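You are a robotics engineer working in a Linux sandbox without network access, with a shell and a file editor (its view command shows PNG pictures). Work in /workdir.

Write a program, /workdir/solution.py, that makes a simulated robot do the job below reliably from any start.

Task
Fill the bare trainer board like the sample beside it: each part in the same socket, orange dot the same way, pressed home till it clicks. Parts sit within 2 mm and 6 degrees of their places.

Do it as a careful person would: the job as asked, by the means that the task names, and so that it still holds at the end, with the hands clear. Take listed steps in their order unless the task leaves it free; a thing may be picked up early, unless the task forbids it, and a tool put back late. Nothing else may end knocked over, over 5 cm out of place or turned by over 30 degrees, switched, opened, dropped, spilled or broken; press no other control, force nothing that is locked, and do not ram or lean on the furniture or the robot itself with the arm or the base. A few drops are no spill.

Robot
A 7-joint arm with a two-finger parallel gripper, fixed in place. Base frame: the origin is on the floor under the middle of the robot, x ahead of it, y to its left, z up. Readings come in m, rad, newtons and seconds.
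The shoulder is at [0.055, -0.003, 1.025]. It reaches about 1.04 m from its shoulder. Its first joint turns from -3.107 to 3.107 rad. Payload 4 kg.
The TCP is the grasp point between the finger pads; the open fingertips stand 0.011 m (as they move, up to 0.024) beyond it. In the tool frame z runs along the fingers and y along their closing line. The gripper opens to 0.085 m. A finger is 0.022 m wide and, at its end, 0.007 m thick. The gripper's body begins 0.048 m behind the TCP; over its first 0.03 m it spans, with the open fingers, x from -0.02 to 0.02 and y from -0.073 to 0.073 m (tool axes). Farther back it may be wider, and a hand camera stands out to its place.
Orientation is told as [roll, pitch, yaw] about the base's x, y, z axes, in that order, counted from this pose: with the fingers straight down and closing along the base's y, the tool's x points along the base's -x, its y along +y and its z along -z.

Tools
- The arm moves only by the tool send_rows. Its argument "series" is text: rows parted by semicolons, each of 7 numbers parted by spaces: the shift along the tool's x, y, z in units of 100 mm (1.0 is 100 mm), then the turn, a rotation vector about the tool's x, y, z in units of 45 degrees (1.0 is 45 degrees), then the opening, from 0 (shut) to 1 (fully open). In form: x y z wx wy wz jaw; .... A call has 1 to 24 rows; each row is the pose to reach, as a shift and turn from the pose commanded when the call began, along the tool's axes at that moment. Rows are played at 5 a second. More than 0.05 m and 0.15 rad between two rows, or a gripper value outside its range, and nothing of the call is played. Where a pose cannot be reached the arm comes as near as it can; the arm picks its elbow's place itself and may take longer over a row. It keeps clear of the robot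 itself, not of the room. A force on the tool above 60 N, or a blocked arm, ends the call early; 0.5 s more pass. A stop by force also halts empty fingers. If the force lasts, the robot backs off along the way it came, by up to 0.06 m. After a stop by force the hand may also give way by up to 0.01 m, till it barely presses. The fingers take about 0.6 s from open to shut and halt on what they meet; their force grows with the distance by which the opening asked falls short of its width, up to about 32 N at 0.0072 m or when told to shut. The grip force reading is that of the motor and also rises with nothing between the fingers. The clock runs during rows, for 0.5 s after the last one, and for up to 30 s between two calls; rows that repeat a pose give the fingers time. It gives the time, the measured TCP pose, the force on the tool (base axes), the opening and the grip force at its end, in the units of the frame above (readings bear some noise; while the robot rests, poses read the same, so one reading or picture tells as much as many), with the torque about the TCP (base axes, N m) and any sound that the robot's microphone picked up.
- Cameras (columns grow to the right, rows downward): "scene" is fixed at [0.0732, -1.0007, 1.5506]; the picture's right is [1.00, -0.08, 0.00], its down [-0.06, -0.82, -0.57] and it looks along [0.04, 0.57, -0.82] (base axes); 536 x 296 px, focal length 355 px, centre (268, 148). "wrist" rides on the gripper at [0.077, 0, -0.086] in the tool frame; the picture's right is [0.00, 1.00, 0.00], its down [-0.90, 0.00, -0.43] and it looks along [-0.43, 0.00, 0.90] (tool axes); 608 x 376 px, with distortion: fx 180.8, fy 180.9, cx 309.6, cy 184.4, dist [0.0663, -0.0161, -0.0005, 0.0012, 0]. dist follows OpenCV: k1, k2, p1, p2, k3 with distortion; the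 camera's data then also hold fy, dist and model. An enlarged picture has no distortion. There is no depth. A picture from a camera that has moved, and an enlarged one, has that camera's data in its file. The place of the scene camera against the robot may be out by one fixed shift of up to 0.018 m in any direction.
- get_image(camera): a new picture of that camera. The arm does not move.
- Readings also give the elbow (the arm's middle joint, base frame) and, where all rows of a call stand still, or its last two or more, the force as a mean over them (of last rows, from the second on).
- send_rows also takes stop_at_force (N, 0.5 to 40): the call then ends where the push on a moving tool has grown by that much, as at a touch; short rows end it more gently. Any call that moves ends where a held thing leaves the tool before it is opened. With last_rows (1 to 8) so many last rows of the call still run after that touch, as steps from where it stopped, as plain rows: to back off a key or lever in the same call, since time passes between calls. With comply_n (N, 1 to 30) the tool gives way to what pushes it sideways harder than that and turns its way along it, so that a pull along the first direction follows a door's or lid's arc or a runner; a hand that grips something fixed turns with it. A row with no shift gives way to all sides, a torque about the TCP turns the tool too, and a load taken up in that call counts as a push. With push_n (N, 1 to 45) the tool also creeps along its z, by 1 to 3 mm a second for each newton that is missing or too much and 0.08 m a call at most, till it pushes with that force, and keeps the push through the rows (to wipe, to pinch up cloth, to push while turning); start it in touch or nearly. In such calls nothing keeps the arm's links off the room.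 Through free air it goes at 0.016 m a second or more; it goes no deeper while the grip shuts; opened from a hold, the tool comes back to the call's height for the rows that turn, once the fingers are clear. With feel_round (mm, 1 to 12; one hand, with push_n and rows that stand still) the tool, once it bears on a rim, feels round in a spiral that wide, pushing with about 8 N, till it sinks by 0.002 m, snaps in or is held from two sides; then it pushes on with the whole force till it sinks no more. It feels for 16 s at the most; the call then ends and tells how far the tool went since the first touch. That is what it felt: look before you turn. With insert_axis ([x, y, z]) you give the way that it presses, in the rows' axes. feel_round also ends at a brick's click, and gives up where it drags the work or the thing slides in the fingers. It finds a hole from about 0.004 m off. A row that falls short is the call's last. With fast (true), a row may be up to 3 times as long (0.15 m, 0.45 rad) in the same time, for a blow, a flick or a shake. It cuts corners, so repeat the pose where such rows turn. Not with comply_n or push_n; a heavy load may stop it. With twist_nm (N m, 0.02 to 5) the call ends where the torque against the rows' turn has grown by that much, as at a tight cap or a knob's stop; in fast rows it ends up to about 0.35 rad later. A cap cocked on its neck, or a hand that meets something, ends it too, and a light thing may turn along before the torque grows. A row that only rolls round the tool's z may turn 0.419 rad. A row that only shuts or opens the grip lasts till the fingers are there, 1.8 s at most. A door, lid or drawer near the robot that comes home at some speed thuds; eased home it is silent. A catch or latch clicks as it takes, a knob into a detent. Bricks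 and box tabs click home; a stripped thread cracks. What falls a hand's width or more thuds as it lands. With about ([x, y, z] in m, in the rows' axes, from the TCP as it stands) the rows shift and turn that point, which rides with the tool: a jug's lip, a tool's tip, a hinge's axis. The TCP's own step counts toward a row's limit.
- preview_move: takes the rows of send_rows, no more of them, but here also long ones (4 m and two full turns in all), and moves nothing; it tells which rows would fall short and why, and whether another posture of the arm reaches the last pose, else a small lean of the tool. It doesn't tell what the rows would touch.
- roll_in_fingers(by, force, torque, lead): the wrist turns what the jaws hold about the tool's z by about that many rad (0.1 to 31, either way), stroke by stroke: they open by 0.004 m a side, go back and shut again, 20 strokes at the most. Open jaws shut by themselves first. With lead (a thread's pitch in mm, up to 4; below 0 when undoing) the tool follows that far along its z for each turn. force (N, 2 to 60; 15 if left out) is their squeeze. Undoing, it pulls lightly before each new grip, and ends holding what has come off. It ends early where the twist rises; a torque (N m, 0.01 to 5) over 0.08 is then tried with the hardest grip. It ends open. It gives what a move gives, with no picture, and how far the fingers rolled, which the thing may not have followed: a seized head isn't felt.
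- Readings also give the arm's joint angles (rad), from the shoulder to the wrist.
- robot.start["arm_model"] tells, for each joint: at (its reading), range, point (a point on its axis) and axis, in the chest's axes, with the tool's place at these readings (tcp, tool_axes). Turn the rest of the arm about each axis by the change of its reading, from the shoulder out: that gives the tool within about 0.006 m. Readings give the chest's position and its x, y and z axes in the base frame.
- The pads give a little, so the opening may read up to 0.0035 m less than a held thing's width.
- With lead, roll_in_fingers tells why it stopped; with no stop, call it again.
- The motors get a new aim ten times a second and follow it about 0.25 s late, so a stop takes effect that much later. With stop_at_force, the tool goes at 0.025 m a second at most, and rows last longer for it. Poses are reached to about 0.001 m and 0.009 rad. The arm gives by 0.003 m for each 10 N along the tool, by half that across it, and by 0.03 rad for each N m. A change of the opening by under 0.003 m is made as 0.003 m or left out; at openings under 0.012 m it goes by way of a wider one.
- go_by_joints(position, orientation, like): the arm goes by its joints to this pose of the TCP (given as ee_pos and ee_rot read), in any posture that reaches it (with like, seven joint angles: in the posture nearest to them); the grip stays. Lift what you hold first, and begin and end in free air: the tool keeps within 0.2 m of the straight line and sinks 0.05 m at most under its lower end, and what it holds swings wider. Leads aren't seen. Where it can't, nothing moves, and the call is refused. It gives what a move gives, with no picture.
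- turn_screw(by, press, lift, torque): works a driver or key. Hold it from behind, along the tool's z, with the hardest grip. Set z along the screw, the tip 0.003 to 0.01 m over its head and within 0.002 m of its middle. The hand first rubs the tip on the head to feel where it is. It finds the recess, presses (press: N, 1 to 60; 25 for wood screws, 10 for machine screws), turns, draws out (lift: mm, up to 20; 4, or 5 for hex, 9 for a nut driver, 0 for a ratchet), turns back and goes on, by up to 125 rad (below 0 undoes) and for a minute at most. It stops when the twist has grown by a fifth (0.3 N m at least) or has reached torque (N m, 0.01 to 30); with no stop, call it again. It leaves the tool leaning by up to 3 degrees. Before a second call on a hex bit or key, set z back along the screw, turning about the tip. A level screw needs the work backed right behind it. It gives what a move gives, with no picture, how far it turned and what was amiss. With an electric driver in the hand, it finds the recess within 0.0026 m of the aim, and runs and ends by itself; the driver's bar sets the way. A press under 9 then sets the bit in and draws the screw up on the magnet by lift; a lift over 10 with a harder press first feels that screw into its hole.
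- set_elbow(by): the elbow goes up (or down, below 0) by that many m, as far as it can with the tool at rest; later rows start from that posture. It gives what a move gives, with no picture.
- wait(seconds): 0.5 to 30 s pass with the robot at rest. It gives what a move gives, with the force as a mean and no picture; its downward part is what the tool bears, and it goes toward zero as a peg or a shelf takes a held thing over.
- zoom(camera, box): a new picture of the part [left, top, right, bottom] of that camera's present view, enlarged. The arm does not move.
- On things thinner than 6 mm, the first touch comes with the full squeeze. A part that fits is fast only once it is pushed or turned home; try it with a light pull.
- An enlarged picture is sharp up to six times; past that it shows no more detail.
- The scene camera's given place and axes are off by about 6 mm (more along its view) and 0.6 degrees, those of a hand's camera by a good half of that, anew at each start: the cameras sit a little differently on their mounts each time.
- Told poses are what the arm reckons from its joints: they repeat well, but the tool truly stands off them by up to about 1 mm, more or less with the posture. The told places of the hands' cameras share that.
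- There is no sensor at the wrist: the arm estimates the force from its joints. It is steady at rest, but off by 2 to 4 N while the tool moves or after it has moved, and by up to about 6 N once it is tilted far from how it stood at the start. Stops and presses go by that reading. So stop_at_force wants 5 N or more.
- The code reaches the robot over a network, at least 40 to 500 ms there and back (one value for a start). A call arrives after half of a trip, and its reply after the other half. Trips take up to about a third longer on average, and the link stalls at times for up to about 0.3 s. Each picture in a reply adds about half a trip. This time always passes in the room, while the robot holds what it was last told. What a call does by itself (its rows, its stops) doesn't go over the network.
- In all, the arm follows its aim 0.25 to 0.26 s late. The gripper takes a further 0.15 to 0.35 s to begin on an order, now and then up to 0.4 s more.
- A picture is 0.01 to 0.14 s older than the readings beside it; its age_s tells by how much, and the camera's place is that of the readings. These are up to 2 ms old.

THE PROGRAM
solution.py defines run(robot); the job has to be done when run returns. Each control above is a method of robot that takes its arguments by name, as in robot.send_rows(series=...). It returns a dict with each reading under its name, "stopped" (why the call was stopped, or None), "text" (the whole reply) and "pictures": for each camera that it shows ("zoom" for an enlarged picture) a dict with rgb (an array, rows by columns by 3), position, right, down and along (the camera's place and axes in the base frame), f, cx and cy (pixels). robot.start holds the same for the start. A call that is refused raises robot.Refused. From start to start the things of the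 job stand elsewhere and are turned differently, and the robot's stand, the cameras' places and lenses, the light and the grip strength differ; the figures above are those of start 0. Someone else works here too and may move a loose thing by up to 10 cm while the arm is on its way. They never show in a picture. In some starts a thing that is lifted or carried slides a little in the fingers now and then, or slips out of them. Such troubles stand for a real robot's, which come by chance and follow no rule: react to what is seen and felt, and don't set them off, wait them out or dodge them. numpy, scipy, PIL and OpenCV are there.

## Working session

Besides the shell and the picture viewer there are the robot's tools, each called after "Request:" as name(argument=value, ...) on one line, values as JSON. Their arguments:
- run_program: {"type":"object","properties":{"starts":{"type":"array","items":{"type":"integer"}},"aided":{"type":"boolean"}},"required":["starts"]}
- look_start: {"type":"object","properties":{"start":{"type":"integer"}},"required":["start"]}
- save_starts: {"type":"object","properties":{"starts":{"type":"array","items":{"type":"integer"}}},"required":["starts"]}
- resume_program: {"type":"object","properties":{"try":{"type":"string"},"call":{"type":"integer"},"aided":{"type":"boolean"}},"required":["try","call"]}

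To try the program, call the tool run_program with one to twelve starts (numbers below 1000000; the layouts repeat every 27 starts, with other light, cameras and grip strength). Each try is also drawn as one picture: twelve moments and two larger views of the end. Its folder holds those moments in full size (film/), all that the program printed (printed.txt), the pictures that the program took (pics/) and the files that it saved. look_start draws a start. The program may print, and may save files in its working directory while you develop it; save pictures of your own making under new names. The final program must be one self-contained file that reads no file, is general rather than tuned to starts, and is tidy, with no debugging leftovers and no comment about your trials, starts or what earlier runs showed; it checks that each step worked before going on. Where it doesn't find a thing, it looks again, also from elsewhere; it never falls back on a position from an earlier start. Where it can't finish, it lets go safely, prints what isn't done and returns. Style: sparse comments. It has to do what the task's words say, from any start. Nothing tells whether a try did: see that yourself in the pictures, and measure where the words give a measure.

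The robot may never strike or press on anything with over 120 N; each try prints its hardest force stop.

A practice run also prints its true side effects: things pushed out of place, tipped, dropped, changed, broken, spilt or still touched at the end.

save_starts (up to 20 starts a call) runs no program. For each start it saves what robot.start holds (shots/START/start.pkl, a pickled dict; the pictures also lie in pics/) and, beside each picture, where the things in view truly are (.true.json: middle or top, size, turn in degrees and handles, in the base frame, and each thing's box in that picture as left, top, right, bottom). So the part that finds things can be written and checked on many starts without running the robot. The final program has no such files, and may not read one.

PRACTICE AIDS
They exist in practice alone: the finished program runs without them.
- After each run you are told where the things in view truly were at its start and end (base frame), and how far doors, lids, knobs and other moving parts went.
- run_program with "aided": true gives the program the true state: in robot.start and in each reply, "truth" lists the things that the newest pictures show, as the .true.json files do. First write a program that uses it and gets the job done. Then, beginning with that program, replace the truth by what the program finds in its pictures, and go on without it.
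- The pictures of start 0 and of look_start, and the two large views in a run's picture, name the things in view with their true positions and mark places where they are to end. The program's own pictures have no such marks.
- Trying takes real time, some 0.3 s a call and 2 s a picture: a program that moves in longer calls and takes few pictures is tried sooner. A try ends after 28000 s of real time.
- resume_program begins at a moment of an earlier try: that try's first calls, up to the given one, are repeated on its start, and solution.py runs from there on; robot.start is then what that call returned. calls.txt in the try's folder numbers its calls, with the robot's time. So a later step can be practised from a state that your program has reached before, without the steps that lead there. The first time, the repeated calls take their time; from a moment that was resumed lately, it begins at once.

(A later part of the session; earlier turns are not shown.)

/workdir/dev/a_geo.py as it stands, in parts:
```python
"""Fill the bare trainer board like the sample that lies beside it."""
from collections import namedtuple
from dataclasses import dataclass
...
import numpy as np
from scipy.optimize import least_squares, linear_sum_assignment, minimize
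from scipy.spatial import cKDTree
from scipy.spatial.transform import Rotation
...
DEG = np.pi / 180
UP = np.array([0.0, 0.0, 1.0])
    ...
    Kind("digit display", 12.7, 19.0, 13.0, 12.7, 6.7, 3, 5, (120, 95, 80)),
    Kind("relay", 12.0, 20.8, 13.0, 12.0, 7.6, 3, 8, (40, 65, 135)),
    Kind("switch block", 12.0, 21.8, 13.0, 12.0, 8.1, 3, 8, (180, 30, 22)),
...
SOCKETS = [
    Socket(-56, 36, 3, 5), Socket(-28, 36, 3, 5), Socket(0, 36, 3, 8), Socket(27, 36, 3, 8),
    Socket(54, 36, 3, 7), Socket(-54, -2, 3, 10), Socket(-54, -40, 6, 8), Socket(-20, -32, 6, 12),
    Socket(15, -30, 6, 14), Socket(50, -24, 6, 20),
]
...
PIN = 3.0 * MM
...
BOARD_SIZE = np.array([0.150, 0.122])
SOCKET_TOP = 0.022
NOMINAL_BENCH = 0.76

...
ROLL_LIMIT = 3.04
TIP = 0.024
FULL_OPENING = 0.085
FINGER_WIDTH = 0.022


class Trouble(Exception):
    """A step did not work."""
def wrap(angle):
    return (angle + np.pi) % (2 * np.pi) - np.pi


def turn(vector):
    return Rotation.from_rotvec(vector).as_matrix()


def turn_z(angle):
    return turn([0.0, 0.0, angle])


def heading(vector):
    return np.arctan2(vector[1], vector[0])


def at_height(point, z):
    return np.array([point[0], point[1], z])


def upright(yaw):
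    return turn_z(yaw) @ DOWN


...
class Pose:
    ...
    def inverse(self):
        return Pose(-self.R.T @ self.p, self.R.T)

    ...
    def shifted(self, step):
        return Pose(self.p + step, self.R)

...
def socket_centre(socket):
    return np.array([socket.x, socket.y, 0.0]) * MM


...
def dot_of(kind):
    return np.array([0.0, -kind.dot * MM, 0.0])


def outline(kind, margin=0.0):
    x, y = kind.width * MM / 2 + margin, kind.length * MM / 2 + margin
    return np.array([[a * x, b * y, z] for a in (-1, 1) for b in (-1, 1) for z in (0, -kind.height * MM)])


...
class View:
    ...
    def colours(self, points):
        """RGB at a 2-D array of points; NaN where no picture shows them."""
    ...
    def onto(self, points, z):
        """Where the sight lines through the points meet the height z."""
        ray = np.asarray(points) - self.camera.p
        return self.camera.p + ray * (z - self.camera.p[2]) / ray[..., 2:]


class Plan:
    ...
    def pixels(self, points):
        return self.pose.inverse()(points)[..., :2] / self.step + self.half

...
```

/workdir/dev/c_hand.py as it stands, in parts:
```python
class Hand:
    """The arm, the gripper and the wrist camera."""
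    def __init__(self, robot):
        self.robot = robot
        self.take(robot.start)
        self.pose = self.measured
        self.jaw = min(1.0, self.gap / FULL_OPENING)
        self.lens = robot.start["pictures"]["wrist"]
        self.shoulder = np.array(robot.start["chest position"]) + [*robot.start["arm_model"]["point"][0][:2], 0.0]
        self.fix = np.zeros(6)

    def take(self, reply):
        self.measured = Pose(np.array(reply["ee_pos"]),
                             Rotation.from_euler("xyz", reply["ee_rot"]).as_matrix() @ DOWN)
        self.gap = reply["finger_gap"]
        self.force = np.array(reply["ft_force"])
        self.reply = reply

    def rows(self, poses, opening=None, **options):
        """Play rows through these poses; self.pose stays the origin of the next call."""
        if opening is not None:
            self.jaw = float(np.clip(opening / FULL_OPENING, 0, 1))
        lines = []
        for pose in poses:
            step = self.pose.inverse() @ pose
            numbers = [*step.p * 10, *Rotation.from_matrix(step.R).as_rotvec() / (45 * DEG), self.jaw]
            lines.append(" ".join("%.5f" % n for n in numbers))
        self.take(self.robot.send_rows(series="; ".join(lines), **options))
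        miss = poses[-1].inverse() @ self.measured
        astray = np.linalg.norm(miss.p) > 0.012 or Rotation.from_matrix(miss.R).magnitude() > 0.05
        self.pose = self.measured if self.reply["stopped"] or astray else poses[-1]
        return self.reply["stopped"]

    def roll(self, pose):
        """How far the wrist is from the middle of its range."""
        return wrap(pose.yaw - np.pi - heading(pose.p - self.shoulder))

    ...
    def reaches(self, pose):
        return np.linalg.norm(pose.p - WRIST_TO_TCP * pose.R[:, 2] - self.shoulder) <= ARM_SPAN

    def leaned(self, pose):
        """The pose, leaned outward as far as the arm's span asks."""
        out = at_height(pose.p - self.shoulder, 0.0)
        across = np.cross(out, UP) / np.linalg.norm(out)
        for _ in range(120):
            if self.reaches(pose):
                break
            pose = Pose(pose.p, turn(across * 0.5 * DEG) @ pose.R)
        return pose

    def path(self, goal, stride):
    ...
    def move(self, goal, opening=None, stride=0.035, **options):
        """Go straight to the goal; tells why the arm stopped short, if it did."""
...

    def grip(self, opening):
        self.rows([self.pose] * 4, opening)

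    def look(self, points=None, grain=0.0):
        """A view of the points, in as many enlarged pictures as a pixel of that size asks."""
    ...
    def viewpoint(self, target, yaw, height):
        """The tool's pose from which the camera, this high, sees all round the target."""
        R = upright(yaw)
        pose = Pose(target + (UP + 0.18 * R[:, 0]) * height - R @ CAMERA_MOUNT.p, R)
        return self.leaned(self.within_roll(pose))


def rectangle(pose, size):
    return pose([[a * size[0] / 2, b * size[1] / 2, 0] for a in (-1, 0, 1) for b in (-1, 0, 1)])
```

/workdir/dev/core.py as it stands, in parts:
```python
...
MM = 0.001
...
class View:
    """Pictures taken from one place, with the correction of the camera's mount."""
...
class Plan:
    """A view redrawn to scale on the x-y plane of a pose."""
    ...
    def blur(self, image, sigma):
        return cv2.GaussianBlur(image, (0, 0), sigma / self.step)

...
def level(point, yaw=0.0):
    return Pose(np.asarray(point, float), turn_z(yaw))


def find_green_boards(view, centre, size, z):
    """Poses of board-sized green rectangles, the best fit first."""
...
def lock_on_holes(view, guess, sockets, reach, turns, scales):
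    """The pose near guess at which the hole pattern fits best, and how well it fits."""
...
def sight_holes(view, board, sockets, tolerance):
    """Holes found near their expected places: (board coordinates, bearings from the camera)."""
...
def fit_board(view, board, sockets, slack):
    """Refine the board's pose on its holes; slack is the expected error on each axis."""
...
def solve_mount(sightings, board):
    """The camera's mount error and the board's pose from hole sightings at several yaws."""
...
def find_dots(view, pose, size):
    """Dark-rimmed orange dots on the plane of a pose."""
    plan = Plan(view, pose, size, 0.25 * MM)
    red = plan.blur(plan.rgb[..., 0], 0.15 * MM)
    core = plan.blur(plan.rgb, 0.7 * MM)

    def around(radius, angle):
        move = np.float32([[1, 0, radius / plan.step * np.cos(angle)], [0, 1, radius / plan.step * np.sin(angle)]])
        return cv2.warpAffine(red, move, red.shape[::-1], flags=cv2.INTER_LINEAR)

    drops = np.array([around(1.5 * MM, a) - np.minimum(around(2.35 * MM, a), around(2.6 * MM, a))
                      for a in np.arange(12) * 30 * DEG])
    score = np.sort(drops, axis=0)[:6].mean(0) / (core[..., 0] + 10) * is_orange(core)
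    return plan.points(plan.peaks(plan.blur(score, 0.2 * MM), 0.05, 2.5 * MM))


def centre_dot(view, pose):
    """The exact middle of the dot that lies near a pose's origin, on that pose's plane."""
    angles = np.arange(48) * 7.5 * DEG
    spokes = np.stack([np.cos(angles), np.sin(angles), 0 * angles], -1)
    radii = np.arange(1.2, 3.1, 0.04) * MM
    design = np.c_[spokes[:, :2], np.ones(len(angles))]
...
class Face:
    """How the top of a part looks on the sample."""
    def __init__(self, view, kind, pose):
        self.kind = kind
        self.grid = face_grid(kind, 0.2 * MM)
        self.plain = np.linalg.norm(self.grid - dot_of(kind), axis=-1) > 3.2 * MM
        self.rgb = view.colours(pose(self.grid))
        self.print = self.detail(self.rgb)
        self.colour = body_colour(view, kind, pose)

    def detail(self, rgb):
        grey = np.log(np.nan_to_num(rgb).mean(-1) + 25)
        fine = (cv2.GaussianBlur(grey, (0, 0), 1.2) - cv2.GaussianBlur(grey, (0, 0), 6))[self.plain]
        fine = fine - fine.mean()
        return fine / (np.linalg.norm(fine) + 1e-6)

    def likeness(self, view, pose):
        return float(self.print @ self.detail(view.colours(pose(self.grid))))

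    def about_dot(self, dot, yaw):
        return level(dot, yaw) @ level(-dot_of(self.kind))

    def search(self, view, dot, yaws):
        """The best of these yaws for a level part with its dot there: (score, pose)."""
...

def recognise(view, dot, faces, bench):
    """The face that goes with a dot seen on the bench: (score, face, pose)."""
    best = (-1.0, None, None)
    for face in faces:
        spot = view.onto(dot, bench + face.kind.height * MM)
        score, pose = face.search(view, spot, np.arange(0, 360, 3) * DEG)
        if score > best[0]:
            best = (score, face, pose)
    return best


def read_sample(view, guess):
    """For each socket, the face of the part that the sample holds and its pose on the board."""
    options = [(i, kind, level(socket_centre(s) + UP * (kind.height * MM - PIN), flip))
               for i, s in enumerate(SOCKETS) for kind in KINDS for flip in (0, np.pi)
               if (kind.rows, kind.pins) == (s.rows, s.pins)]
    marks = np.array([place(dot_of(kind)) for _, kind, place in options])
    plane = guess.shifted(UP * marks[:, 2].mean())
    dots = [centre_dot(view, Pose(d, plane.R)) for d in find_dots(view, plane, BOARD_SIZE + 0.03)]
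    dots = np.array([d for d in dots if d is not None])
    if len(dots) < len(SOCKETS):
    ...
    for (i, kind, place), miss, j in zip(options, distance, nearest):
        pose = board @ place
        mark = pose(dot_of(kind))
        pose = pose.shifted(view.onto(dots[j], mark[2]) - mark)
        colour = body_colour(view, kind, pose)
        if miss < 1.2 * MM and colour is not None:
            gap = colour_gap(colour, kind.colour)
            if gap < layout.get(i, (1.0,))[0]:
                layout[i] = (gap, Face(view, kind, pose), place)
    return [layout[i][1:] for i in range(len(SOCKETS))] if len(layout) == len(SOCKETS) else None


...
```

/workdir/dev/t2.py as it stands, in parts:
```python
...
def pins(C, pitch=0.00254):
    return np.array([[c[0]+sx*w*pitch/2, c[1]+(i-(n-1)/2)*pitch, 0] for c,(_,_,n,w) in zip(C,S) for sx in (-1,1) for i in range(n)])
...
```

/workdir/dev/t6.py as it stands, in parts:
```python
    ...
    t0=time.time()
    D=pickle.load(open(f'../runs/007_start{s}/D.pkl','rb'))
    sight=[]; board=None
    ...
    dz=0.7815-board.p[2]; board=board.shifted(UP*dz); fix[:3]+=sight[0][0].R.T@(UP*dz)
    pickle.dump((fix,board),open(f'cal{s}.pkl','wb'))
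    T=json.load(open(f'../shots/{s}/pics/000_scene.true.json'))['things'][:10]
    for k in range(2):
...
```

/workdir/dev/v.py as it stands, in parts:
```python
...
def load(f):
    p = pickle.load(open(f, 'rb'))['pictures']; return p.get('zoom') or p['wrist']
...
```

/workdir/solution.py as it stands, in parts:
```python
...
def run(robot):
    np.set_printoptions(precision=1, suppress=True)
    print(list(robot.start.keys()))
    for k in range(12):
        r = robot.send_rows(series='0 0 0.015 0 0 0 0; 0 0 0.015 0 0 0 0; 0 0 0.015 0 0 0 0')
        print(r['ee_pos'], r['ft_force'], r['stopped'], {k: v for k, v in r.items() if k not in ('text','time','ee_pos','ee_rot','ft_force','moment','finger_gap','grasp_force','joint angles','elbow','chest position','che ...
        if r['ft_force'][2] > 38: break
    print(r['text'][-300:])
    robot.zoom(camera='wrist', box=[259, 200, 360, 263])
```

View /tmp/m.png

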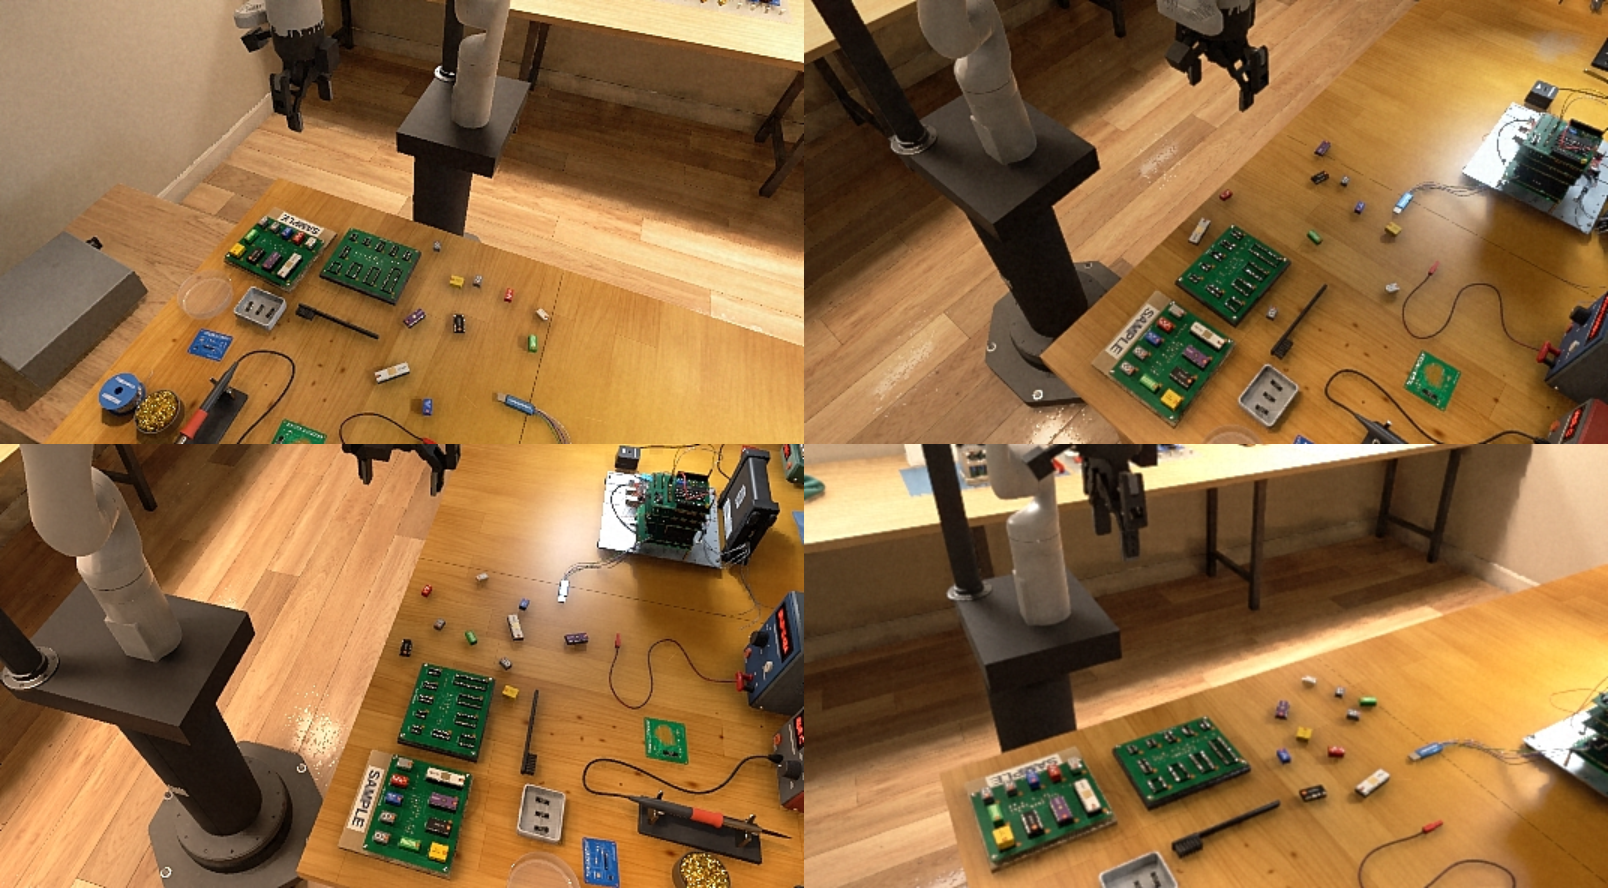

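```bash
cd /workdir/dev; cat > t7.py <<'E'
from core import *
import pickle,json
def clutter_mask(plan):
    rgb=plan.blur(plan.rgb,0.7*MM)
    wood=np.median(rgb[plan.seen],axis=0)
    ratio=np.log((rgb+12)/(wood+12)); m=ratio.mean(-1)
    chroma=np.linalg.norm(ratio-m[...,None],axis=-1)
    return chroma,m
ims=[]
for s,k,c in [(5,1,(0.40,-0.47)),(3,0,(0.15,-0.66)),(12,0,(0.15,-0.66)),(7,1,(0.25,-0.6))]:
    D=pickle.load(open(f'../runs/007_start{s}/D.pkl','rb')); fix,board=pickle.load(open(f'cal{s}.pkl','rb'))
    v=View(D[f't{k}'],fix); T=json.load(open(f'../shots/{s}/pics/000_scene.true.json'))['things']
    if s in(3,12): c=board([0.06,-0.09,0])[:2]
    if s==7: c=board([0.2,-0.04,0])[:2]
    plan=Plan(v,level([*c,0.76]),0.14,0.4*MM); ch,m=clutter_mask(plan)
    g=lambda a:np.repeat(np.clip(a,0,255)[...,None],3,-1)
    mask=((ch>0.35)|(m<-0.9))&plan.seen
    ims.append(np.vstack([plan.rgb[::-1],g(ch*400)[::-1],g(mask*255.)[::-1]]))
cv2.imwrite('/tmp/m.png',np.hstack(ims).astype(np.uint8)[...,::-1])
E
python3 t7.py
```

```text
(no output)
```

View /tmp/m.png

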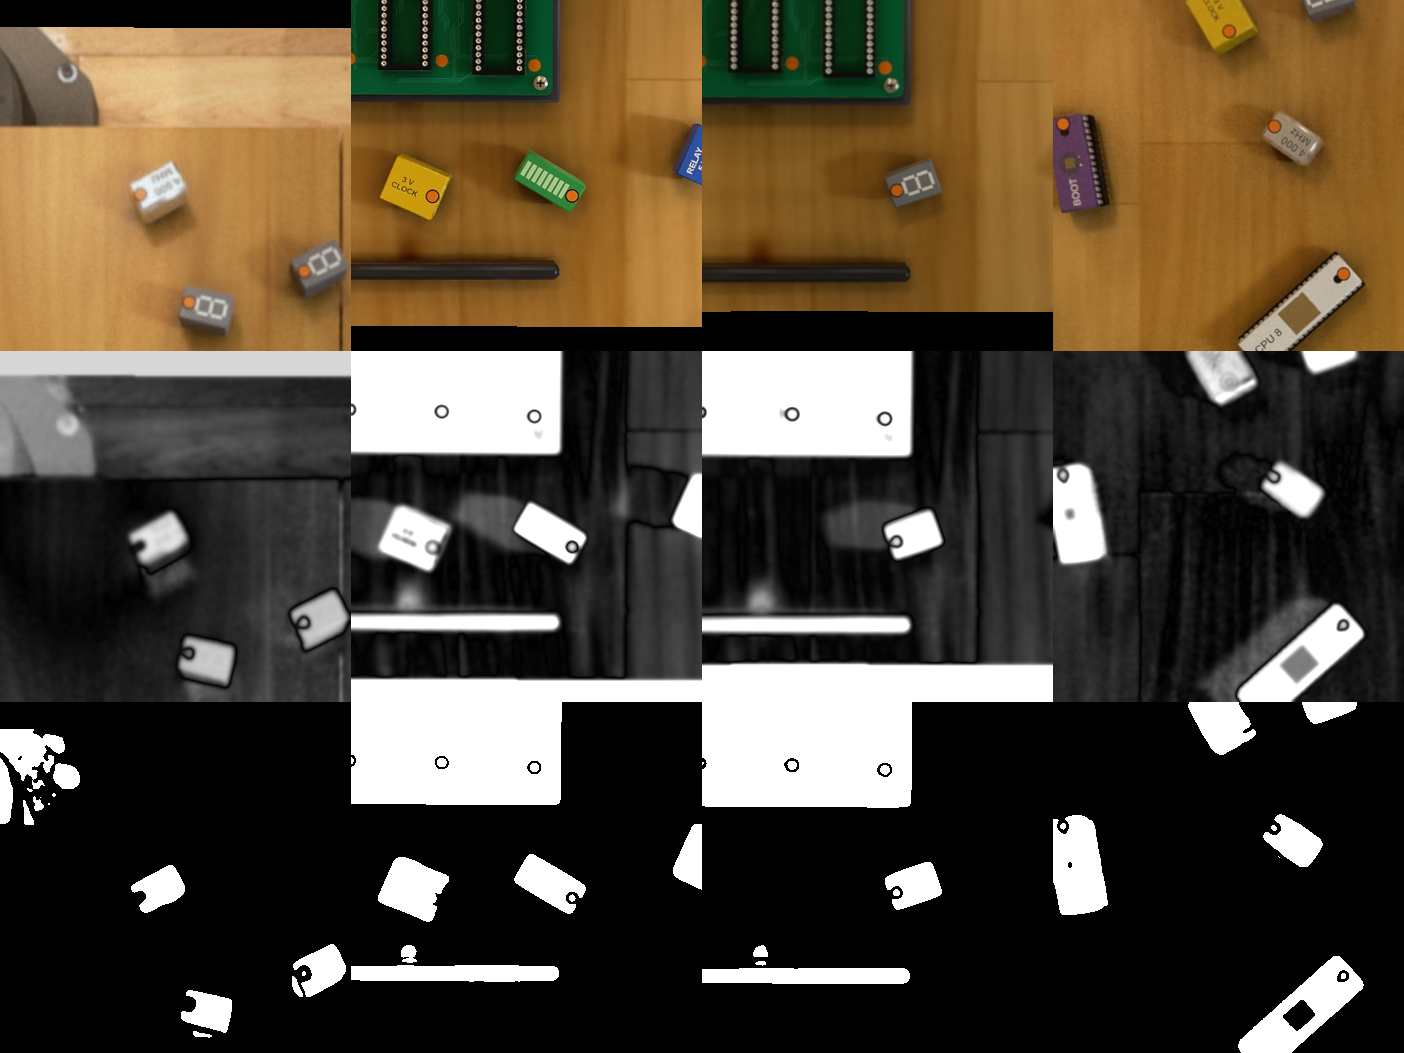

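```bash
cd /workdir; ls runs/009_start0/pics | head -30 | tr '\n' ' '; cat runs/009_start0/pics/$(ls runs/009_start0/pics | grep json | head -1); echo; df -h /workdir | tail -1; du -sh runs; python3 - <<'E'
import pickle
D=pickle.load(open('/workdir/runs/007_start0/D.pkl','rb'))
print(D['truth'][0]); print({k:(v if k!='rgb' else v.shape) for k,v in D['t0'][0].items()})
E
```

```text
000_scene.json 000_scene.png 000_wrist.json 000_wrist.png 002_zoom.json 002_zoom.png 003_zoom.json 003_zoom.png 004_zoom.json 004_zoom.png 005_zoom.json 005_zoom.png 009_zoom.json 009_zoom.png 010_zoom.json 010_zoom.png 011_zoom.json 011_zoom.png 012_zoom.json 012_zoom.png 015_zoom.json 015_zoom.png 016_zoom.json 016_zoom.png 017_zoom.json 017_zoom.png 018_zoom.json 018_zoom.png 024_wrist.json 024_wrist.png {"position": [0.0732, -1.0007, 1.5506], "right": [0.997, -0.0775, 0.0], "down": [-0.0635, -0.8169, -0.5732], "along": [0.0444, 0.5715, -0.8194], "f": 355.2, "cx": 268.0, "cy": 148.0, "age_s": 0.075}
/dev/vda        252G  1.9G   80G   3% /
546M	runs
{'name': 'white ceramic chip', 'centre': [0.313, -0.502, 0.766], 'size': [0.018, 0.051, 0.012], 'yaw': 159.0, 'tilt': 0, 'foot_top_z': [0.76, 0.771]}
{'position': array([ 0.116 , -0.638 ,  1.0423]), 'right': array([-1.    , -0.0037,  0.0047]), 'down': array([-0.0014,  0.9045,  0.4265]), 'along': array([-0.0058,  0.4265, -0.9045]), 'f': 685.4, 'cx': 569.0, 'cy': 669.0, 'age_s': 0.041, 'rgb': (378, 608, 3)}
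```

```bash
cd /workdir/dev; python3 - <<'E'
import re
a=open('a_geo.py').read()
a=a.replace("from scipy.optimize import least_squares, linear_sum_assignment, minimize\nfrom scipy.spatial import cKDTree","from scipy.optimize import least_squares\nfrom scipy.spatial import Delaunay, cKDTree")
a=a.replace("from collections import namedtuple","from collections import Counter, namedtuple")
a=a.replace("SOCKET_TOP = 0.022\nNOMINAL_BENCH = 0.76","SOCKET_TOP = 0.0217\nBOARD_TOP = 0.017\nUSUAL_BENCH = 0.76")
a=a.replace("FINGER_WIDTH = 0.022","FINGER_WIDTH = 0.022\nFINGER_THICKNESS = 0.0075")
a=a.replace("(40, 65, 135)","(45, 75, 160)")
a+='''

def rectangle(pose, size, step=1.0):
    x, y = (np.linspace(-side / 2, side / 2, int(side / step) + 3) for side in np.broadcast_to(size, 2))
    return pose([[a, b, 0.0] for a in x for b in y])


def covers(pose, size, points):
    return (np.abs(pose.inverse()(points)[..., :2]) < np.asarray(size) / 2).all(-1)


def fingertip(opening):
    """How far the fingertips stand beyond the TCP; they swing on links 57 mm long."""
    return TIP - 0.057 + np.sqrt(0.057 ** 2 - (opening / 2 - 0.0046) ** 2)
'''
open('a_geo.py','w').write(a)

b=open('b_vis.py').read()
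b=b.replace('''        self.print = self.detail(self.rgb)
''','''        self.print = self.detail(self.grey(self.rgb))
''')
b=b.replace('''    def detail(self, rgb):
        grey = np.log(np.nan_to_num(rgb).mean(-1) + 25)
''','''    @staticmethod
    def grey(rgb):
        return np.log(np.nan_to_num(rgb).mean(-1) + 25)

    def detail(self, grey):
''')
b=b.replace("self.print @ self.detail(view.colours(pose(self.grid)))","self.print @ self.detail(self.grey(view.colours(pose(self.grid))))")
b=b.replace('''0.2 * MM)

        def likeness(yaw):
            uv = plan.pixels(self.about_dot(dot, yaw)(self.grid)).astype(np.float32)
            return self.print @ self.detail(cv2.remap(plan.rgb, uv, None, cv2.INTER_LINEAR))
''','''0.2 * MM)
        grey = self.grey(plan.rgb)
        offsets = ((self.grid - dot_of(self.kind))[..., :2] / plan.step).astype(np.float32)

        def likeness(yaw):
            uv = cv2.transform(offsets, np.c_[turn_z(yaw)[:2, :2], plan.half])
            return self.print @ self.detail(cv2.remap(grey, uv, None, cv2.INTER_LINEAR))
''')
b=b.replace('''    """For each socket, the face of the part that the sample holds and its pose on the board."""''','''    """The sample's pose and, for each socket, the part that it holds, posed on the board."""''')
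b=b.replace('''                layout[i] = (gap, Face(view, kind, pose), place)
    return [layout[i][1:] for i in range(len(SOCKETS))] if len(layout) == len(SOCKETS) else None
''','''                layout[i] = (gap, Part(Face(view, kind, pose), place))
    return (board, [layout[i][1] for i in range(len(SOCKETS))]) if len(layout) == len(SOCKETS) else None
''')
b=b.replace('''def recognise(view, dot, faces, bench):
    """The face that goes with a dot seen on the bench: (score, face, pose)."""
    best = (-1.0, None, None)
    for face in faces:
        spot = view.onto(dot, bench + face.kind.height * MM)
        score, pose = face.search(view, spot, np.arange(0, 360, 3) * DEG)
        if score > best[0]:
            best = (score, face, pose)
    return best
''','''@dataclass(eq=False)
class Part:
    face: Face
    pose: Pose

    @property
    def kind(self):
        return self.face.kind

    @property
    def dot(self):
        return self.pose(dot_of(self.kind))


def recognise(view, dot, faces, bench):
    """The upright part that goes with a dot seen on the bench, or None."""
    best = (0.3, None)
    for face in faces:
        spot = view.onto(dot, bench + face.kind.height * MM)
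        score, pose = face.search(view, spot, np.arange(0, 360, 3) * DEG)
        if score > best[0]:
            best = (score, Part(face, pose))
    return best[1]


def find_own_dot(view, part, reach):
    """The middle of a part's dot, within reach of where it is expected, or None."""
    plane = Pose(part.dot, part.pose.R)
    for start in [*find_dots(view, plane, 2 * reach + 8 * MM), plane.p]:
        dot = centre_dot(view, Pose(start, plane.R))
        if dot is not None and np.linalg.norm(dot - plane.p) < reach:
            return dot
    return None


def find_clutter(view, centre, size, boards):
    """The plan of the bench round a point, and which of its pixels do not look like the bench."""
    plan = Plan(view, level(centre), size, 0.5 * MM)
    points = plan.points(np.moveaxis(np.indices(plan.seen.shape)[::-1], 0, -1))
    bare = plan.seen & ~np.any([covers(board, BOARD_SIZE + 0.03, points) for board in boards], axis=0)
    rgb = plan.blur(plan.rgb, 0.7 * MM)
    ratio = np.log((rgb + 12) / (np.median(rgb[bare if bare.any() else plan.seen], axis=0) + 12))
    odd = (np.linalg.norm(ratio - ratio.mean(-1, keepdims=True), axis=-1) > 0.35) | (ratio.mean(-1) < -1.0)
    odd &= cv2.erode(plan.seen.astype(np.uint8), np.ones((7, 7))) > 0
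    return plan, cv2.morphologyEx(odd.astype(np.uint8), cv2.MORPH_OPEN, np.ones((3, 3)))


def erase(plan, mask, view, part, margin):
    """Take the part's own silhouette out of a mask."""
    corners = plan.pixels(view.onto(part.pose(outline(part.kind, margin)), plan.pose.p[2]))
    cv2.fillConvexPoly(mask, cv2.convexHull(np.round(corners).astype(np.int32)), 0)
''')
open('b_vis.py','w').write(b)

c=open('c_hand.py').read()
c=c[:c.index("\n\ndef rectangle")]
c=c.replace('''        self.robot = robot
        self.take''','''        self.robot = robot
        self.clicks = 0
        self.take''')
c=c.replace('''        self.reply = reply

    def rows(self, poses, opening=None, **options):''','''        self.stopped = reply.get("stopped")
        self.clicks += any(word in str(reply.get("heard")) for word in ("snap", "click"))

    def rows(self, poses, opening=None, pressing=False, **options):''')
c=c.replace('''        self.pose = self.measured if self.reply["stopped"] or astray else poses[-1]
        return self.reply["stopped"]
''','''        self.pose = self.measured if self.stopped or (astray and not pressing) else poses[-1]
        return self.stopped
''')
c=c.replace('''    def leaned(self''','''    def can(self, pose):
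        return self.reaches(pose) and abs(self.roll(pose)) <= ROLL_LIMIT

    def leaned(self''')
c=c.replace('''    def grip(self''','''    def go(self, goal, opening=None, stride=0.035, **options):
        """Move through free air."""
        stopped = self.move(goal, opening, stride, **options)
        if stopped:
            raise Trouble(f"the arm was stopped: {stopped}")

    def grip(self''')
open('c_hand.py','w').write(c)
E
cat > d_job.py <<'E'


Grasp = namedtuple("Grasp", "cost quarter held width opening socket")

CARRY = 0.040
CLEAR = 0.046
# Rounds of the search for parts: (radius, turn of the camera, shift of the grid).
SEARCHES = [(0.2, 0.0, 0.5), (0.36, 35 * DEG, 0.0), (0.55, -40 * DEG, 0.5)]
TILE = np.array([0.22, 0.28])


class Job:
    def __init__(self, robot):
        self.robot = robot
        self.hand = Hand(robot)
        self.bench = USUAL_BENCH
        self.board = self.sample = None
        self.layout = []
        self.empty = list(range(len(SOCKETS)))
        self.parts = []
        self.places = []
        self.leads = []
        self.held = None
        self.tries = Counter()

    # Looking

    def facing(self, point):
        return heading(point - self.hand.shoulder) + np.pi

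    def rise(self):
        lack = self.bench + CLEAR + TIP - self.hand.pose.p[2]
        if lack > 2 * MM:
            self.hand.go(self.hand.pose.shifted(UP * lack))

    def look_at(self, area, size, height, grain, yaw):
        self.rise()
        self.hand.go(self.hand.viewpoint(area.p, yaw, height))
        return self.hand.look(rectangle(area, size), grain) if grain else self.hand.look()

    def green_boards(self):
        """Guesses at the boards' poses, from one look after another."""
        scene = View([self.robot.start["pictures"]["scene"]])
        z = self.bench + BOARD_TOP
        middle = scene.onto(scene.camera.p + scene.camera.R[:, 2], z)
        spots = [pose.p for pose in find_green_boards(scene, middle, 1.4, z)][:2]
        ahead = heading((spots + [middle])[0] - self.hand.shoulder)
        spots += [at_height(self.hand.shoulder, z) + turn_z(ahead + a * DEG) @ [0.56, 0, 0] for a in (0, -30, 30)]
        if self.board is not None:
            spots.insert(0, at_height(self.board.p, z))
        for spot in spots:
            view = self.look_at(level(spot), None, 0.33, None, self.facing(spot))
            for pose in find_green_boards(view, spot, 0.8, z)[:3]:
                yield pose.shifted(UP * (SOCKET_TOP - BOARD_TOP))

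    def outline_in(self, view, guess):
        found = find_green_boards(view, guess.p, 0.3, self.bench + BOARD_TOP)
        return found[0].shifted(UP * (SOCKET_TOP - BOARD_TOP)) if found else guess

    def square_to(self, board):
        """The tool's yaw that is square to the board and nearest to the middle of the wrist's range."""
        return min(board.yaw + np.array([90, -90]) * DEG, key=lambda yaw: abs(wrap(yaw - self.facing(board.p))))

    # Setting up

    def calibrate(self, guess):
        """Find the bare board's pose and the camera's mount; tells whether this is the bare board."""
        sightings, yaw = [], self.square_to(guess)
        for turned in (-90, 0, 90):
            view = self.look_at(guess, BOARD_SIZE + 0.012, 0.17, 0.3 * MM, yaw + turned * DEG)
            if sightings:
                locks = [lock_on_holes(view, guess, SOCKETS, 0.016, np.arange(-1, 1.1, 0.5) * DEG,
                                       np.arange(0.97, 1.031, 0.01))]
            else:
                locks = [lock_on_holes(view, self.outline_in(view, guess) @ level([0, 0, 0], flip), SOCKETS, 0.009,
                                       np.arange(-2.5, 2.6, 0.5) * DEG, np.arange(0.92, 1.081, 0.01))
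                         for flip in (0, np.pi)]
            pose, score = max(locks, key=lambda lock: lock[1])
            pose, holes, bearings = fit_board(view, pose, SOCKETS, np.repeat([0.005, 0.02], 3))
            if score < 0.1 or len(holes) < 100:
                return False
            guess = guess if sightings else level(pose.p, pose.yaw)
            sightings.append((view.told, holes, bearings))
        fix, board, wobble = solve_mount(sightings, guess)
        if wobble > 1.2 * MM:
            return False
        self.hand.fix, self.board = fix, board
        self.touch_board(sightings[0][0])
        return True

    def touch_board(self, camera):
        """Turning about the vertical leaves the height open, so feel the top of the longest socket."""
        hand = self.hand
        top = self.board(socket_centre(max(SOCKETS, key=lambda socket: socket.pins)))
        touch = Pose(top + UP * TIP, upright(self.square_to(self.board) + np.pi / 2))
        hand.go(touch.shifted(UP * 0.04), 0.0)
        hand.go(touch.shifted(UP * 0.02))
        while not hand.move(touch.shifted(-UP * 0.02), stride=0.0018, stop_at_force=6):
            raise Trouble("the board was not felt where it was seen")
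        error = UP * (hand.look().tool.p[2] - touch.p[2])
        self.board = self.board.shifted(error)
        self.bench = self.board.p[2] - SOCKET_TOP
        hand.fix[:3] += camera.R.T @ error

    def study_sample(self):
        for guess in self.green_boards():
            if np.linalg.norm(guess.p - self.board.p) < 0.06:
                continue
            for turned in (0, 40, -40):
                view = self.look_at(guess.shifted(UP * 0.005), BOARD_SIZE + 0.012, 0.18, 0.2 * MM,
                                    self.square_to(guess) + turned * DEG)
                found = read_sample(view, self.outline_in(view, guess))
                if found:
                    self.sample, self.layout = found
                    return
        raise Trouble("the sample could not be read")

    def set_up(self):
        if not any(self.calibrate(guess) for guess in self.green_boards()):
            raise Trouble("the bare board was not found")
        self.study_sample()

    # Finding parts

    def wanted(self):
        return Counter(self.layout[i].kind for i in self.empty)

    def missing(self):
        return self.wanted() - Counter(part.kind for part in self.parts)

    def seat(self, socket):
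        return Part(self.layout[socket].face, self.board @ self.layout[socket].pose)

    def scan(self, view, centre, size):
        """Note the upright parts that a view shows, and things of their size that might be parts."""
        boards = [self.board, self.sample]
        faces = {self.layout[i].kind: self.layout[i].face for i in self.empty}.values()
        seated = np.array([board(part.dot) for board in boards for part in self.layout])
        found = []
        for dot in find_dots(view, level(at_height(centre, self.bench + 0.0125)), size):
            if any(covers(board, BOARD_SIZE, dot) for board in boards):
                continue
            if np.linalg.norm(view.onto(seated, dot[2]) - dot, axis=1).min() < 4 * MM:
                continue
            part = recognise(view, dot, faces, self.bench)
            if part is not None:
                found.append(part)
                self.parts = [p for p in self.parts if np.linalg.norm(p.pose.p - part.pose.p) > 0.012] + [part]
                self.places.append(part.pose.p)
        return found

    def survey(self):
        """Search the bench tile by tile, first on the side away from the sample."""
        away = self.board.p - self.sample.p
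        start = at_height(self.board.p + 0.16 * away / np.linalg.norm(away), self.bench + 0.01)
        for radius, turned, shift in SEARCHES:
            grid = level(start, self.square_to(self.board) + turned)
            spots = [grid([*(np.array(cell) - 3 + shift) * TILE, 0.0]) for cell in np.ndindex(7, 7)]
            spots = [spot for spot in spots if np.linalg.norm(spot - start) < radius
                     and 0.35 < np.linalg.norm((spot - self.hand.shoulder)[:2]) < 0.88]
            while spots and self.missing():
                spot = spots.pop(int(np.argmin([np.linalg.norm(s - self.hand.pose.p) for s in spots])))
                self.scan(self.look_at(Pose(spot, grid.R), TILE + 0.02, 0.27, 0.42 * MM, grid.yaw), spot, 0.42)
            if self.parts:
                return

    def locate(self, part):
        """Look again where a part lay, then all round that place: (the part, what lies round it)."""
        self.parts.remove(part)
        spot = part.pose.p
        for size, height, grain, turned in ((0.09, 0.16, 0.3 * MM, 0.0), (0.25, 0.26, 0.42 * MM, 40 * DEG)):
            yaw = self.facing(spot) + turned
            view = self.look_at(level(spot, yaw), size, height, grain, yaw)
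            found = [p for p in self.scan(view, spot, 1.5 * size) if p.kind == part.kind]
            if found:
                part = min(found, key=lambda p: np.linalg.norm(p.pose.p - spot))
                plan, mask = find_clutter(view, at_height(part.pose.p, self.bench), 0.12, [self.board, self.sample])
                erase(plan, mask, view, part, 2.5 * MM)
                return part, plan.points(np.argwhere(mask)[:, ::-1])
        raise Trouble(f"the {part.kind.name} is no longer where it was")

    # Taking parts

    def obstacles(self, own=None):
        things = [(self.board, BOARD_SIZE), (self.sample, BOARD_SIZE + 0.01)]
        things += [(p.pose, np.array([p.kind.width, p.kind.length]) * MM) for p in self.parts if p is not own]
        return np.vstack([rectangle(pose, size, 3 * MM) for pose, size in things])

    def tool_for(self, part, quarter, width, offset, lean):
        """The tool's pose at which the fingers hold a part, their lowest corner just above its pins."""
        flat = upright(part.pose.yaw + quarter * np.pi / 2)
        R = flat @ turn([0.0, lean, 0.0])
        corner = FINGER_WIDTH / 2 * np.sin(lean)
        tip = part.pose.p + (offset + corner) * flat[:, 0] + UP * (corner + PIN + 1 * MM - part.kind.height * MM)
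        return Pose(tip - fingertip(width) * R[:, 2], R)

    def choose_grasp(self, part, obstacles):
        """The best way to take a part: clear of its neighbours, within reach and fit for its socket."""
        hand, kind = self.hand, part.kind
        socket = next(i for i in self.empty if self.layout[i].kind == kind)
        options = []
        for quarter in range(4):
            width = (kind.width if quarter % 2 else kind.length) * MM
            lean = next((a for a in np.arange(0, 50, 2) * DEG
                         if hand.reaches(self.tool_for(part, quarter, width, 0.0, a).shifted(UP * CLEAR))), None)
            if lean is None:
                continue
            along, across = ((obstacles - part.pose.p) @ upright(part.pose.yaw + quarter * np.pi / 2))[:, :2].T
            for offset in np.array([0, -4, 4, -8, 8]) * MM:
                tool = self.tool_for(part, quarter, width, offset, lean)
                if abs(hand.roll(tool)) > ROLL_LIMIT:
                    continue
                held = tool.inverse() @ part.pose
                direct = lean <= 30 * DEG and hand.can((self.seat(socket).pose @ held.inverse()).shifted(UP * 0.03))
                for play in (5 * MM, 2.5 * MM):
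                    room = np.maximum(np.abs(along - offset) - FINGER_WIDTH / 2 - 0.008 * np.tan(lean),
                                      np.abs(across) - width / 2 - play - FINGER_THICKNESS).min()
                    cost = ((quarter % 2 == 0) + abs(offset) / (3 * MM) + 2 * (play < 4 * MM) + lean / (8 * DEG)
                            + 5 * (not direct) + 3 * max(0.0, 2.5 - room / MM) + 2 * self.tries[kind, quarter])
                    options.append(Grasp(cost, quarter, held, width, width + 2 * play, socket if direct else None))
        return min(options, key=lambda grasp: grasp.cost, default=Grasp(np.inf, *[None] * 5))

    def pick(self, part, grasp):
        hand, kind = self.hand, part.kind
        hand.go((part.pose @ grasp.held.inverse()).shifted(UP * CLEAR), grasp.opening)
        hand.go(hand.pose.shifted(UP * (0.022 - CLEAR)))
        view = hand.look(part.pose(outline(kind, 0.008)), 0.1 * MM)
        dot = find_own_dot(view, part, 5 * MM)
        if dot is not None:
            part.pose = part.face.search(view, dot, part.pose.yaw + np.arange(-6, 7, 2) * DEG)[1]
        if part.face.likeness(view, part.pose) < 0.2:
            raise Trouble(f"the {kind.name} has moved")
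        tool = part.pose @ grasp.held.inverse()
        hand.go(tool.shifted(UP * 0.014))
        hand.go(tool, stride=0.003, stop_at_force=10)
        hand.grip(0.0)
        if not -4 * MM < hand.gap - grasp.width < 1.5 * MM:
            hand.grip(grasp.opening)
            raise Trouble(f"the fingers did not close on the {kind.name}")
        self.parts.remove(part)
        self.held = Part(part.face, grasp.held)
        self.follow()
        hand.go(hand.pose.shifted(UP * CARRY))

    def in_hand(self):
        return Part(self.held.face, self.hand.pose @ self.held.pose)

    def follow(self):
        """See where the part sits in the fingers now; tells how far that is from before."""
        view = self.hand.look(self.in_hand().pose(outline(self.held.kind, 0.006)), 0.1 * MM)
        dot = find_own_dot(view, self.in_hand(), 8 * MM)
        if dot is None:
            return None
        shift = view.tool.R.T @ (dot - self.in_hand().dot)
        self.held.pose = self.held.pose.shifted(shift)
        return np.linalg.norm(shift)

    # Placing parts

    def free_spot(self):
        """A bare place between the board and where parts have lain."""
        corners = rectangle(self.board, BOARD_SIZE)
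        ground = Delaunay(np.vstack([corners, self.places])[:, :2])
        centre = at_height(np.mean(self.places, axis=0), self.bench)
        yaw = self.facing(centre)
        view = self.look_at(level(centre, yaw), 0.24, 0.27, 0.9 * MM, yaw)
        plan, mask = find_clutter(view, centre, 0.24, [self.board, self.sample])
        taken = np.vstack([plan.points(np.argwhere(mask | ~plan.seen)[::7, ::-1]), self.obstacles()])
        spots = rectangle(level(centre), 0.2, 0.005)
        room = np.minimum(cKDTree(taken[:, :2]).query(spots[:, :2])[0], 0.05)
        far = np.maximum(np.linalg.norm((spots - self.hand.shoulder)[:, :2], axis=1) - 0.6, 0.0)
        merit = room - 0.5 * far - 0.02 * np.linalg.norm(spots - centre, axis=1)
        return spots[np.argmax(merit - (ground.find_simplex(spots[:, :2]) < 0))]

    def set_down(self):
        hand, held = self.hand, self.held
        spot = self.free_spot() + UP * held.kind.height * MM
        poses = [level(spot, yaw) for yaw in np.arange(0, 360, 10) * DEG]
        poses = [p for p in poses if hand.can((p @ held.pose.inverse()).shifted(UP * CARRY))] or poses
        pose = min(poses, key=lambda p: max(abs(hand.roll(p @ held.pose.inverse())),
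                                            abs(hand.roll(Pose(spot, upright(p.yaw + np.pi / 2))))))
        tool = pose @ held.pose.inverse()
        hand.go(tool.shifted(UP * CARRY))
        hand.go(tool.shifted(UP * 0.012))
        hand.move(tool.shifted(-UP * 0.002), stride=0.002, stop_at_force=6)
        self.let_go()
        self.parts.append(Part(held.face, pose))

    def let_go(self):
        self.held = None
        self.hand.grip(self.hand.gap + 0.007)

    def check_socket(self, socket):
        """Refine the board's pose on the holes round a socket; tells whether that socket is bare and in place."""
        centre = self.board @ level(socket_centre(SOCKETS[socket]))
        view = self.hand.look(rectangle(centre, 0.07), 0.25 * MM)
        board = fit_board(view, self.board, [SOCKETS[i] for i in self.empty], np.repeat([0.001, 0.002], 3))[0]
        if board is None or len(sight_holes(view, board, [SOCKETS[socket]], 0.5 * MM)[0]) < SOCKETS[socket].pins:
            return False
        self.board = level(at_height(board.p, self.board.p[2]), board.yaw)
        return True

    def press(self, goal, limit):
        """Push on past the goal till there is a click or the force is at its limit; tells whether it clicked."""
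        hand = self.hand
        clicks, rest = hand.clicks, hand.pose
        for depth in np.arange(8, 30, 3) * MM:
            deeper = goal.shifted(-UP * depth)
            hand.rows(hand.path(deeper, 0.002) + [deeper] * 2, pressing=True)
            if hand.clicks > clicks or hand.stopped or hand.force[2] > limit or hand.measured.p[2] < goal.p[2] - 0.002:
                break
        hand.move(Pose(at_height(rest.p, hand.measured.p[2] + 0.5 * MM), rest.R), stride=0.005)
        return hand.clicks > clicks

    def insert(self, socket):
        hand, kind = self.hand, self.held.kind

        def goal():
            return self.seat(socket).pose @ self.held.pose.inverse()

        ahead = at_height(goal().R[:, 0], 0.0) / np.linalg.norm(goal().R[:2, 0])
        hand.go(goal().shifted(UP * (CARRY + PIN - SOCKET_TOP) - ahead * np.ptp(self.seat(socket).pose(outline(kind)) @ ahead)))
        if not self.check_socket(socket):
            raise Trouble(f"the socket of the {kind.name} is not clear")
        self.follow()
        hand.go(goal().shifted(UP * (CARRY + PIN - SOCKET_TOP)))
        for _ in range(3):
            hand.go(goal().shifted(UP * 0.007))
            self.follow()
            hand.go(goal().shifted(UP * 0.004))
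            clicks = hand.clicks
            hand.move(goal().shifted(-UP * 0.0015), stride=0.002)
            if hand.measured.p[2] < goal().p[2] + 1.6 * MM:
                break
        else:
            raise Trouble(f"the {kind.name} does not enter its socket")
        clicked = hand.clicks > clicks or self.press(goal(), 30.0)
        self.let_go()
        self.empty.remove(socket)
        hand.go(hand.pose.shifted(UP * 0.03))
        if not clicked:
            clicked = self.press_top(socket)
        self.is_seated(socket)

    def press_top(self, socket):
        """Press a part home with the shut fingertips."""
        hand, seat = self.hand, self.seat(socket)
        goal = Pose(seat.pose.p + UP * TIP, upright(self.square_to(self.board)))
        hand.go(goal.shifted(UP * 0.02), 0.0)
        hand.grip(0.0)
        hand.move(goal.shifted(-UP * 0.001), stride=0.003)
        clicked = self.press(goal, 40.0)
        hand.go(goal.shifted(UP * 0.03))
        return clicked

    def is_seated(self, socket):
        seat = self.seat(socket)
        view = self.hand.look(seat.pose(outline(seat.kind, 0.006)), 0.1 * MM)
        return find_own_dot(view, seat, 2 * MM) is not None

    # The whole job

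    def fit_next(self):
        self.parts = [part for part in self.parts if part.kind in self.wanted()]
        if not self.parts:
            self.survey()
        if not self.parts:
            raise Trouble("no more parts were found")
        part = min(self.parts, key=lambda p: self.choose_grasp(p, self.obstacles(p)).cost)
        part, clutter = self.locate(part)
        grasp = self.choose_grasp(part, np.vstack([self.obstacles(part), clutter]))
        if grasp.held is None:
            raise Trouble(f"the {part.kind.name} is out of reach")
        self.tries[part.kind, grasp.quarter] += 1
        self.pick(part, grasp)
        if grasp.socket is None:
            self.set_down()
        else:
            self.insert(grasp.socket)

    def recover(self):
        if self.held is not None and self.hand.gap < 0.006:
            self.parts.append(self.in_hand())
            self.held = None
        if self.held is not None:
            self.set_down()

    def work(self):
        self.set_up()
        for _ in range(22):
            try:
                self.recover()
                if not self.empty:
                    break
                self.fit_next()
            except Trouble as trouble:
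                print("Trying again:", trouble)
        self.rise()
        self.hand.go(self.hand.pose.shifted(UP * 0.08))


def run(robot):
    job = Job(robot)
    job.work()
    print("left", job.empty)
E
cat > z_dbg.py <<'E'


import pickle, time, os, sys, traceback
np.set_printoptions(precision=1, suppress=True, linewidth=200)
_LOG = open('log.txt', 'w'); _S = {'t': 0.0, 'n': 0, 'd': 0, 'truth': None}
def log(*a): print('%6.1f' % _S['t'], '  ' * _S['d'], *a, file=_LOG, flush=True)
def _fmt(x):
    if isinstance(x, Pose): return 'P(%s y%.1f t%.1f)' % (x.p * 1e3, wrap(x.yaw) / DEG, x.tilt / DEG)
    if isinstance(x, Part): return '%s@%s' % (x.kind.name[:5], _fmt(x.pose))
    if isinstance(x, Grasp): return 'G(c%.1f q%s open%s s%s held%s)' % (x.cost, x.quarter, x.opening and round(x.opening * 1e3, 1), x.socket, x.held and _fmt(x.held))
    if isinstance(x, View): return 'V%d' % getattr(x, 'n', -1)
    if isinstance(x, np.ndarray): return str(x * 1e3) if x.size < 7 else 'arr%s' % (x.shape,)
    if isinstance(x, (list, tuple)): return '[' + ', '.join(_fmt(y) for y in x) + ']'
    if isinstance(x, (float, np.floating)): return '%.4g' % x
    return str(x)[:60]
def _wrap(cls, name):
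    f = getattr(cls, name)
    def g(self, *a, **k):
        log('>', name, *[_fmt(x) for x in a], 'call', _S['n']); _S['d'] += 1
        try: r = f(self, *a, **k)
        except Exception as e:
            _S['d'] -= 1; log('!', name, repr(e)); raise
        _S['d'] -= 1
        if r is not None: log('<', name, _fmt(r))
        return r
    setattr(cls, name, g)
for _n in dir(Job):
    if _n in _TRACE: _wrap(Job, _n)
class _Robot:
    def __init__(self, r): self.r = r; self.start = r.start; self.Refused = r.Refused
    def __getattr__(self, name):
        def g(**k):
            rep = getattr(self.r, name)(**k); _S['n'] += 1; _S['t'] = rep.get('time', _S['t'])
            if rep.get('truth'): _S['truth'] = rep['truth']
            if rep.get('heard') or rep.get('stopped'): log('**', name, _S['n'], rep.get('heard'), rep.get('stopped'), rep.get('ft_force'), rep.get('finger_gap'))
            if 'ft_force' in rep and np.linalg.norm(rep['ft_force']) > 4.5: log('F', rep['ft_force'], np.array(rep['ee_pos']) * 1e3, rep['finger_gap'], rep['grasp_force'])
            if name == 'send_rows' and 'short' in rep['text']: log('SHORT', rep['text'][:300].replace('\n', '|'))
            return rep
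        return g
_look = Hand.look; _views = [0]
def _look2(self, *a, **k):
    _S['truth'] = None
    v = _look(self, *a, **k); _views[0] += 1; v.n = _views[0]
    pickle.dump((v.pictures, self.fix.copy(), _S['truth']), open('v%03d.pkl' % v.n, 'wb'))
    near = ''
    if _S['truth']:
        t = min(_S['truth'], key=lambda t: np.linalg.norm(np.array(t['centre']) - v.tool([0, 0, 0.02])))
        if np.linalg.norm(np.array(t['centre']) - v.tool([0, 0, 0.02])) < 0.02: near = '%s in tool %s yaw %.0f tilt %s' % (t['name'][:10], v.tool.inverse()(t['centre']) * 1e3, wrap(t['yaw'] * DEG + np.pi - v.tool.yaw) / DEG, t['tilt'])
    log('V%d' % v.n, len(v.pictures), 'tool', _fmt(v.tool), near)
    return v
Hand.look = _look2
_run = run
def run(robot):
    t0 = time.time(); _init = Job.__init__
    def init(self, r): _init(self, r); _S['job'] = self
    Job.__init__ = init
    try: _run(_Robot(robot))
    except Exception: traceback.print_exc(limit=-3, file=sys.stdout); log(traceback.format_exc())
    j = _S['job']; pickle.dump(dict(bench=j.bench, fix=j.hand.fix, board=j.board and (j.board.p, j.board.R), sample=j.sample and (j.sample.p, j.sample.R)), open('job.pkl', 'wb'))
    log('END real %.0f s, cpu %.0f, calls %d clicks %d' % (time.time() - t0, time.process_time(), _S['n'], j.hand.clicks))
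E
cat > mk.sh <<'E'
#!/bin/bash
cd /workdir/dev
cat a_geo.py <(echo; echo) b_vis.py <(echo; echo) c_hand.py d_job.py > core.py
python3 -c "import core" || exit 1
if [ "$1" = final ]; then cp core.py ../solution.py; else
cat core.py <(echo "_TRACE='$(cat trace.txt)'.split()") z_dbg.py > ../solution.py; fi
E
chmod +x mk.sh; echo "calibrate touch_board study_sample scan survey locate pick follow free_spot set_down check_socket press insert press_top is_seated" > trace.txt; ./mk.sh
```

```text
(no output)
```

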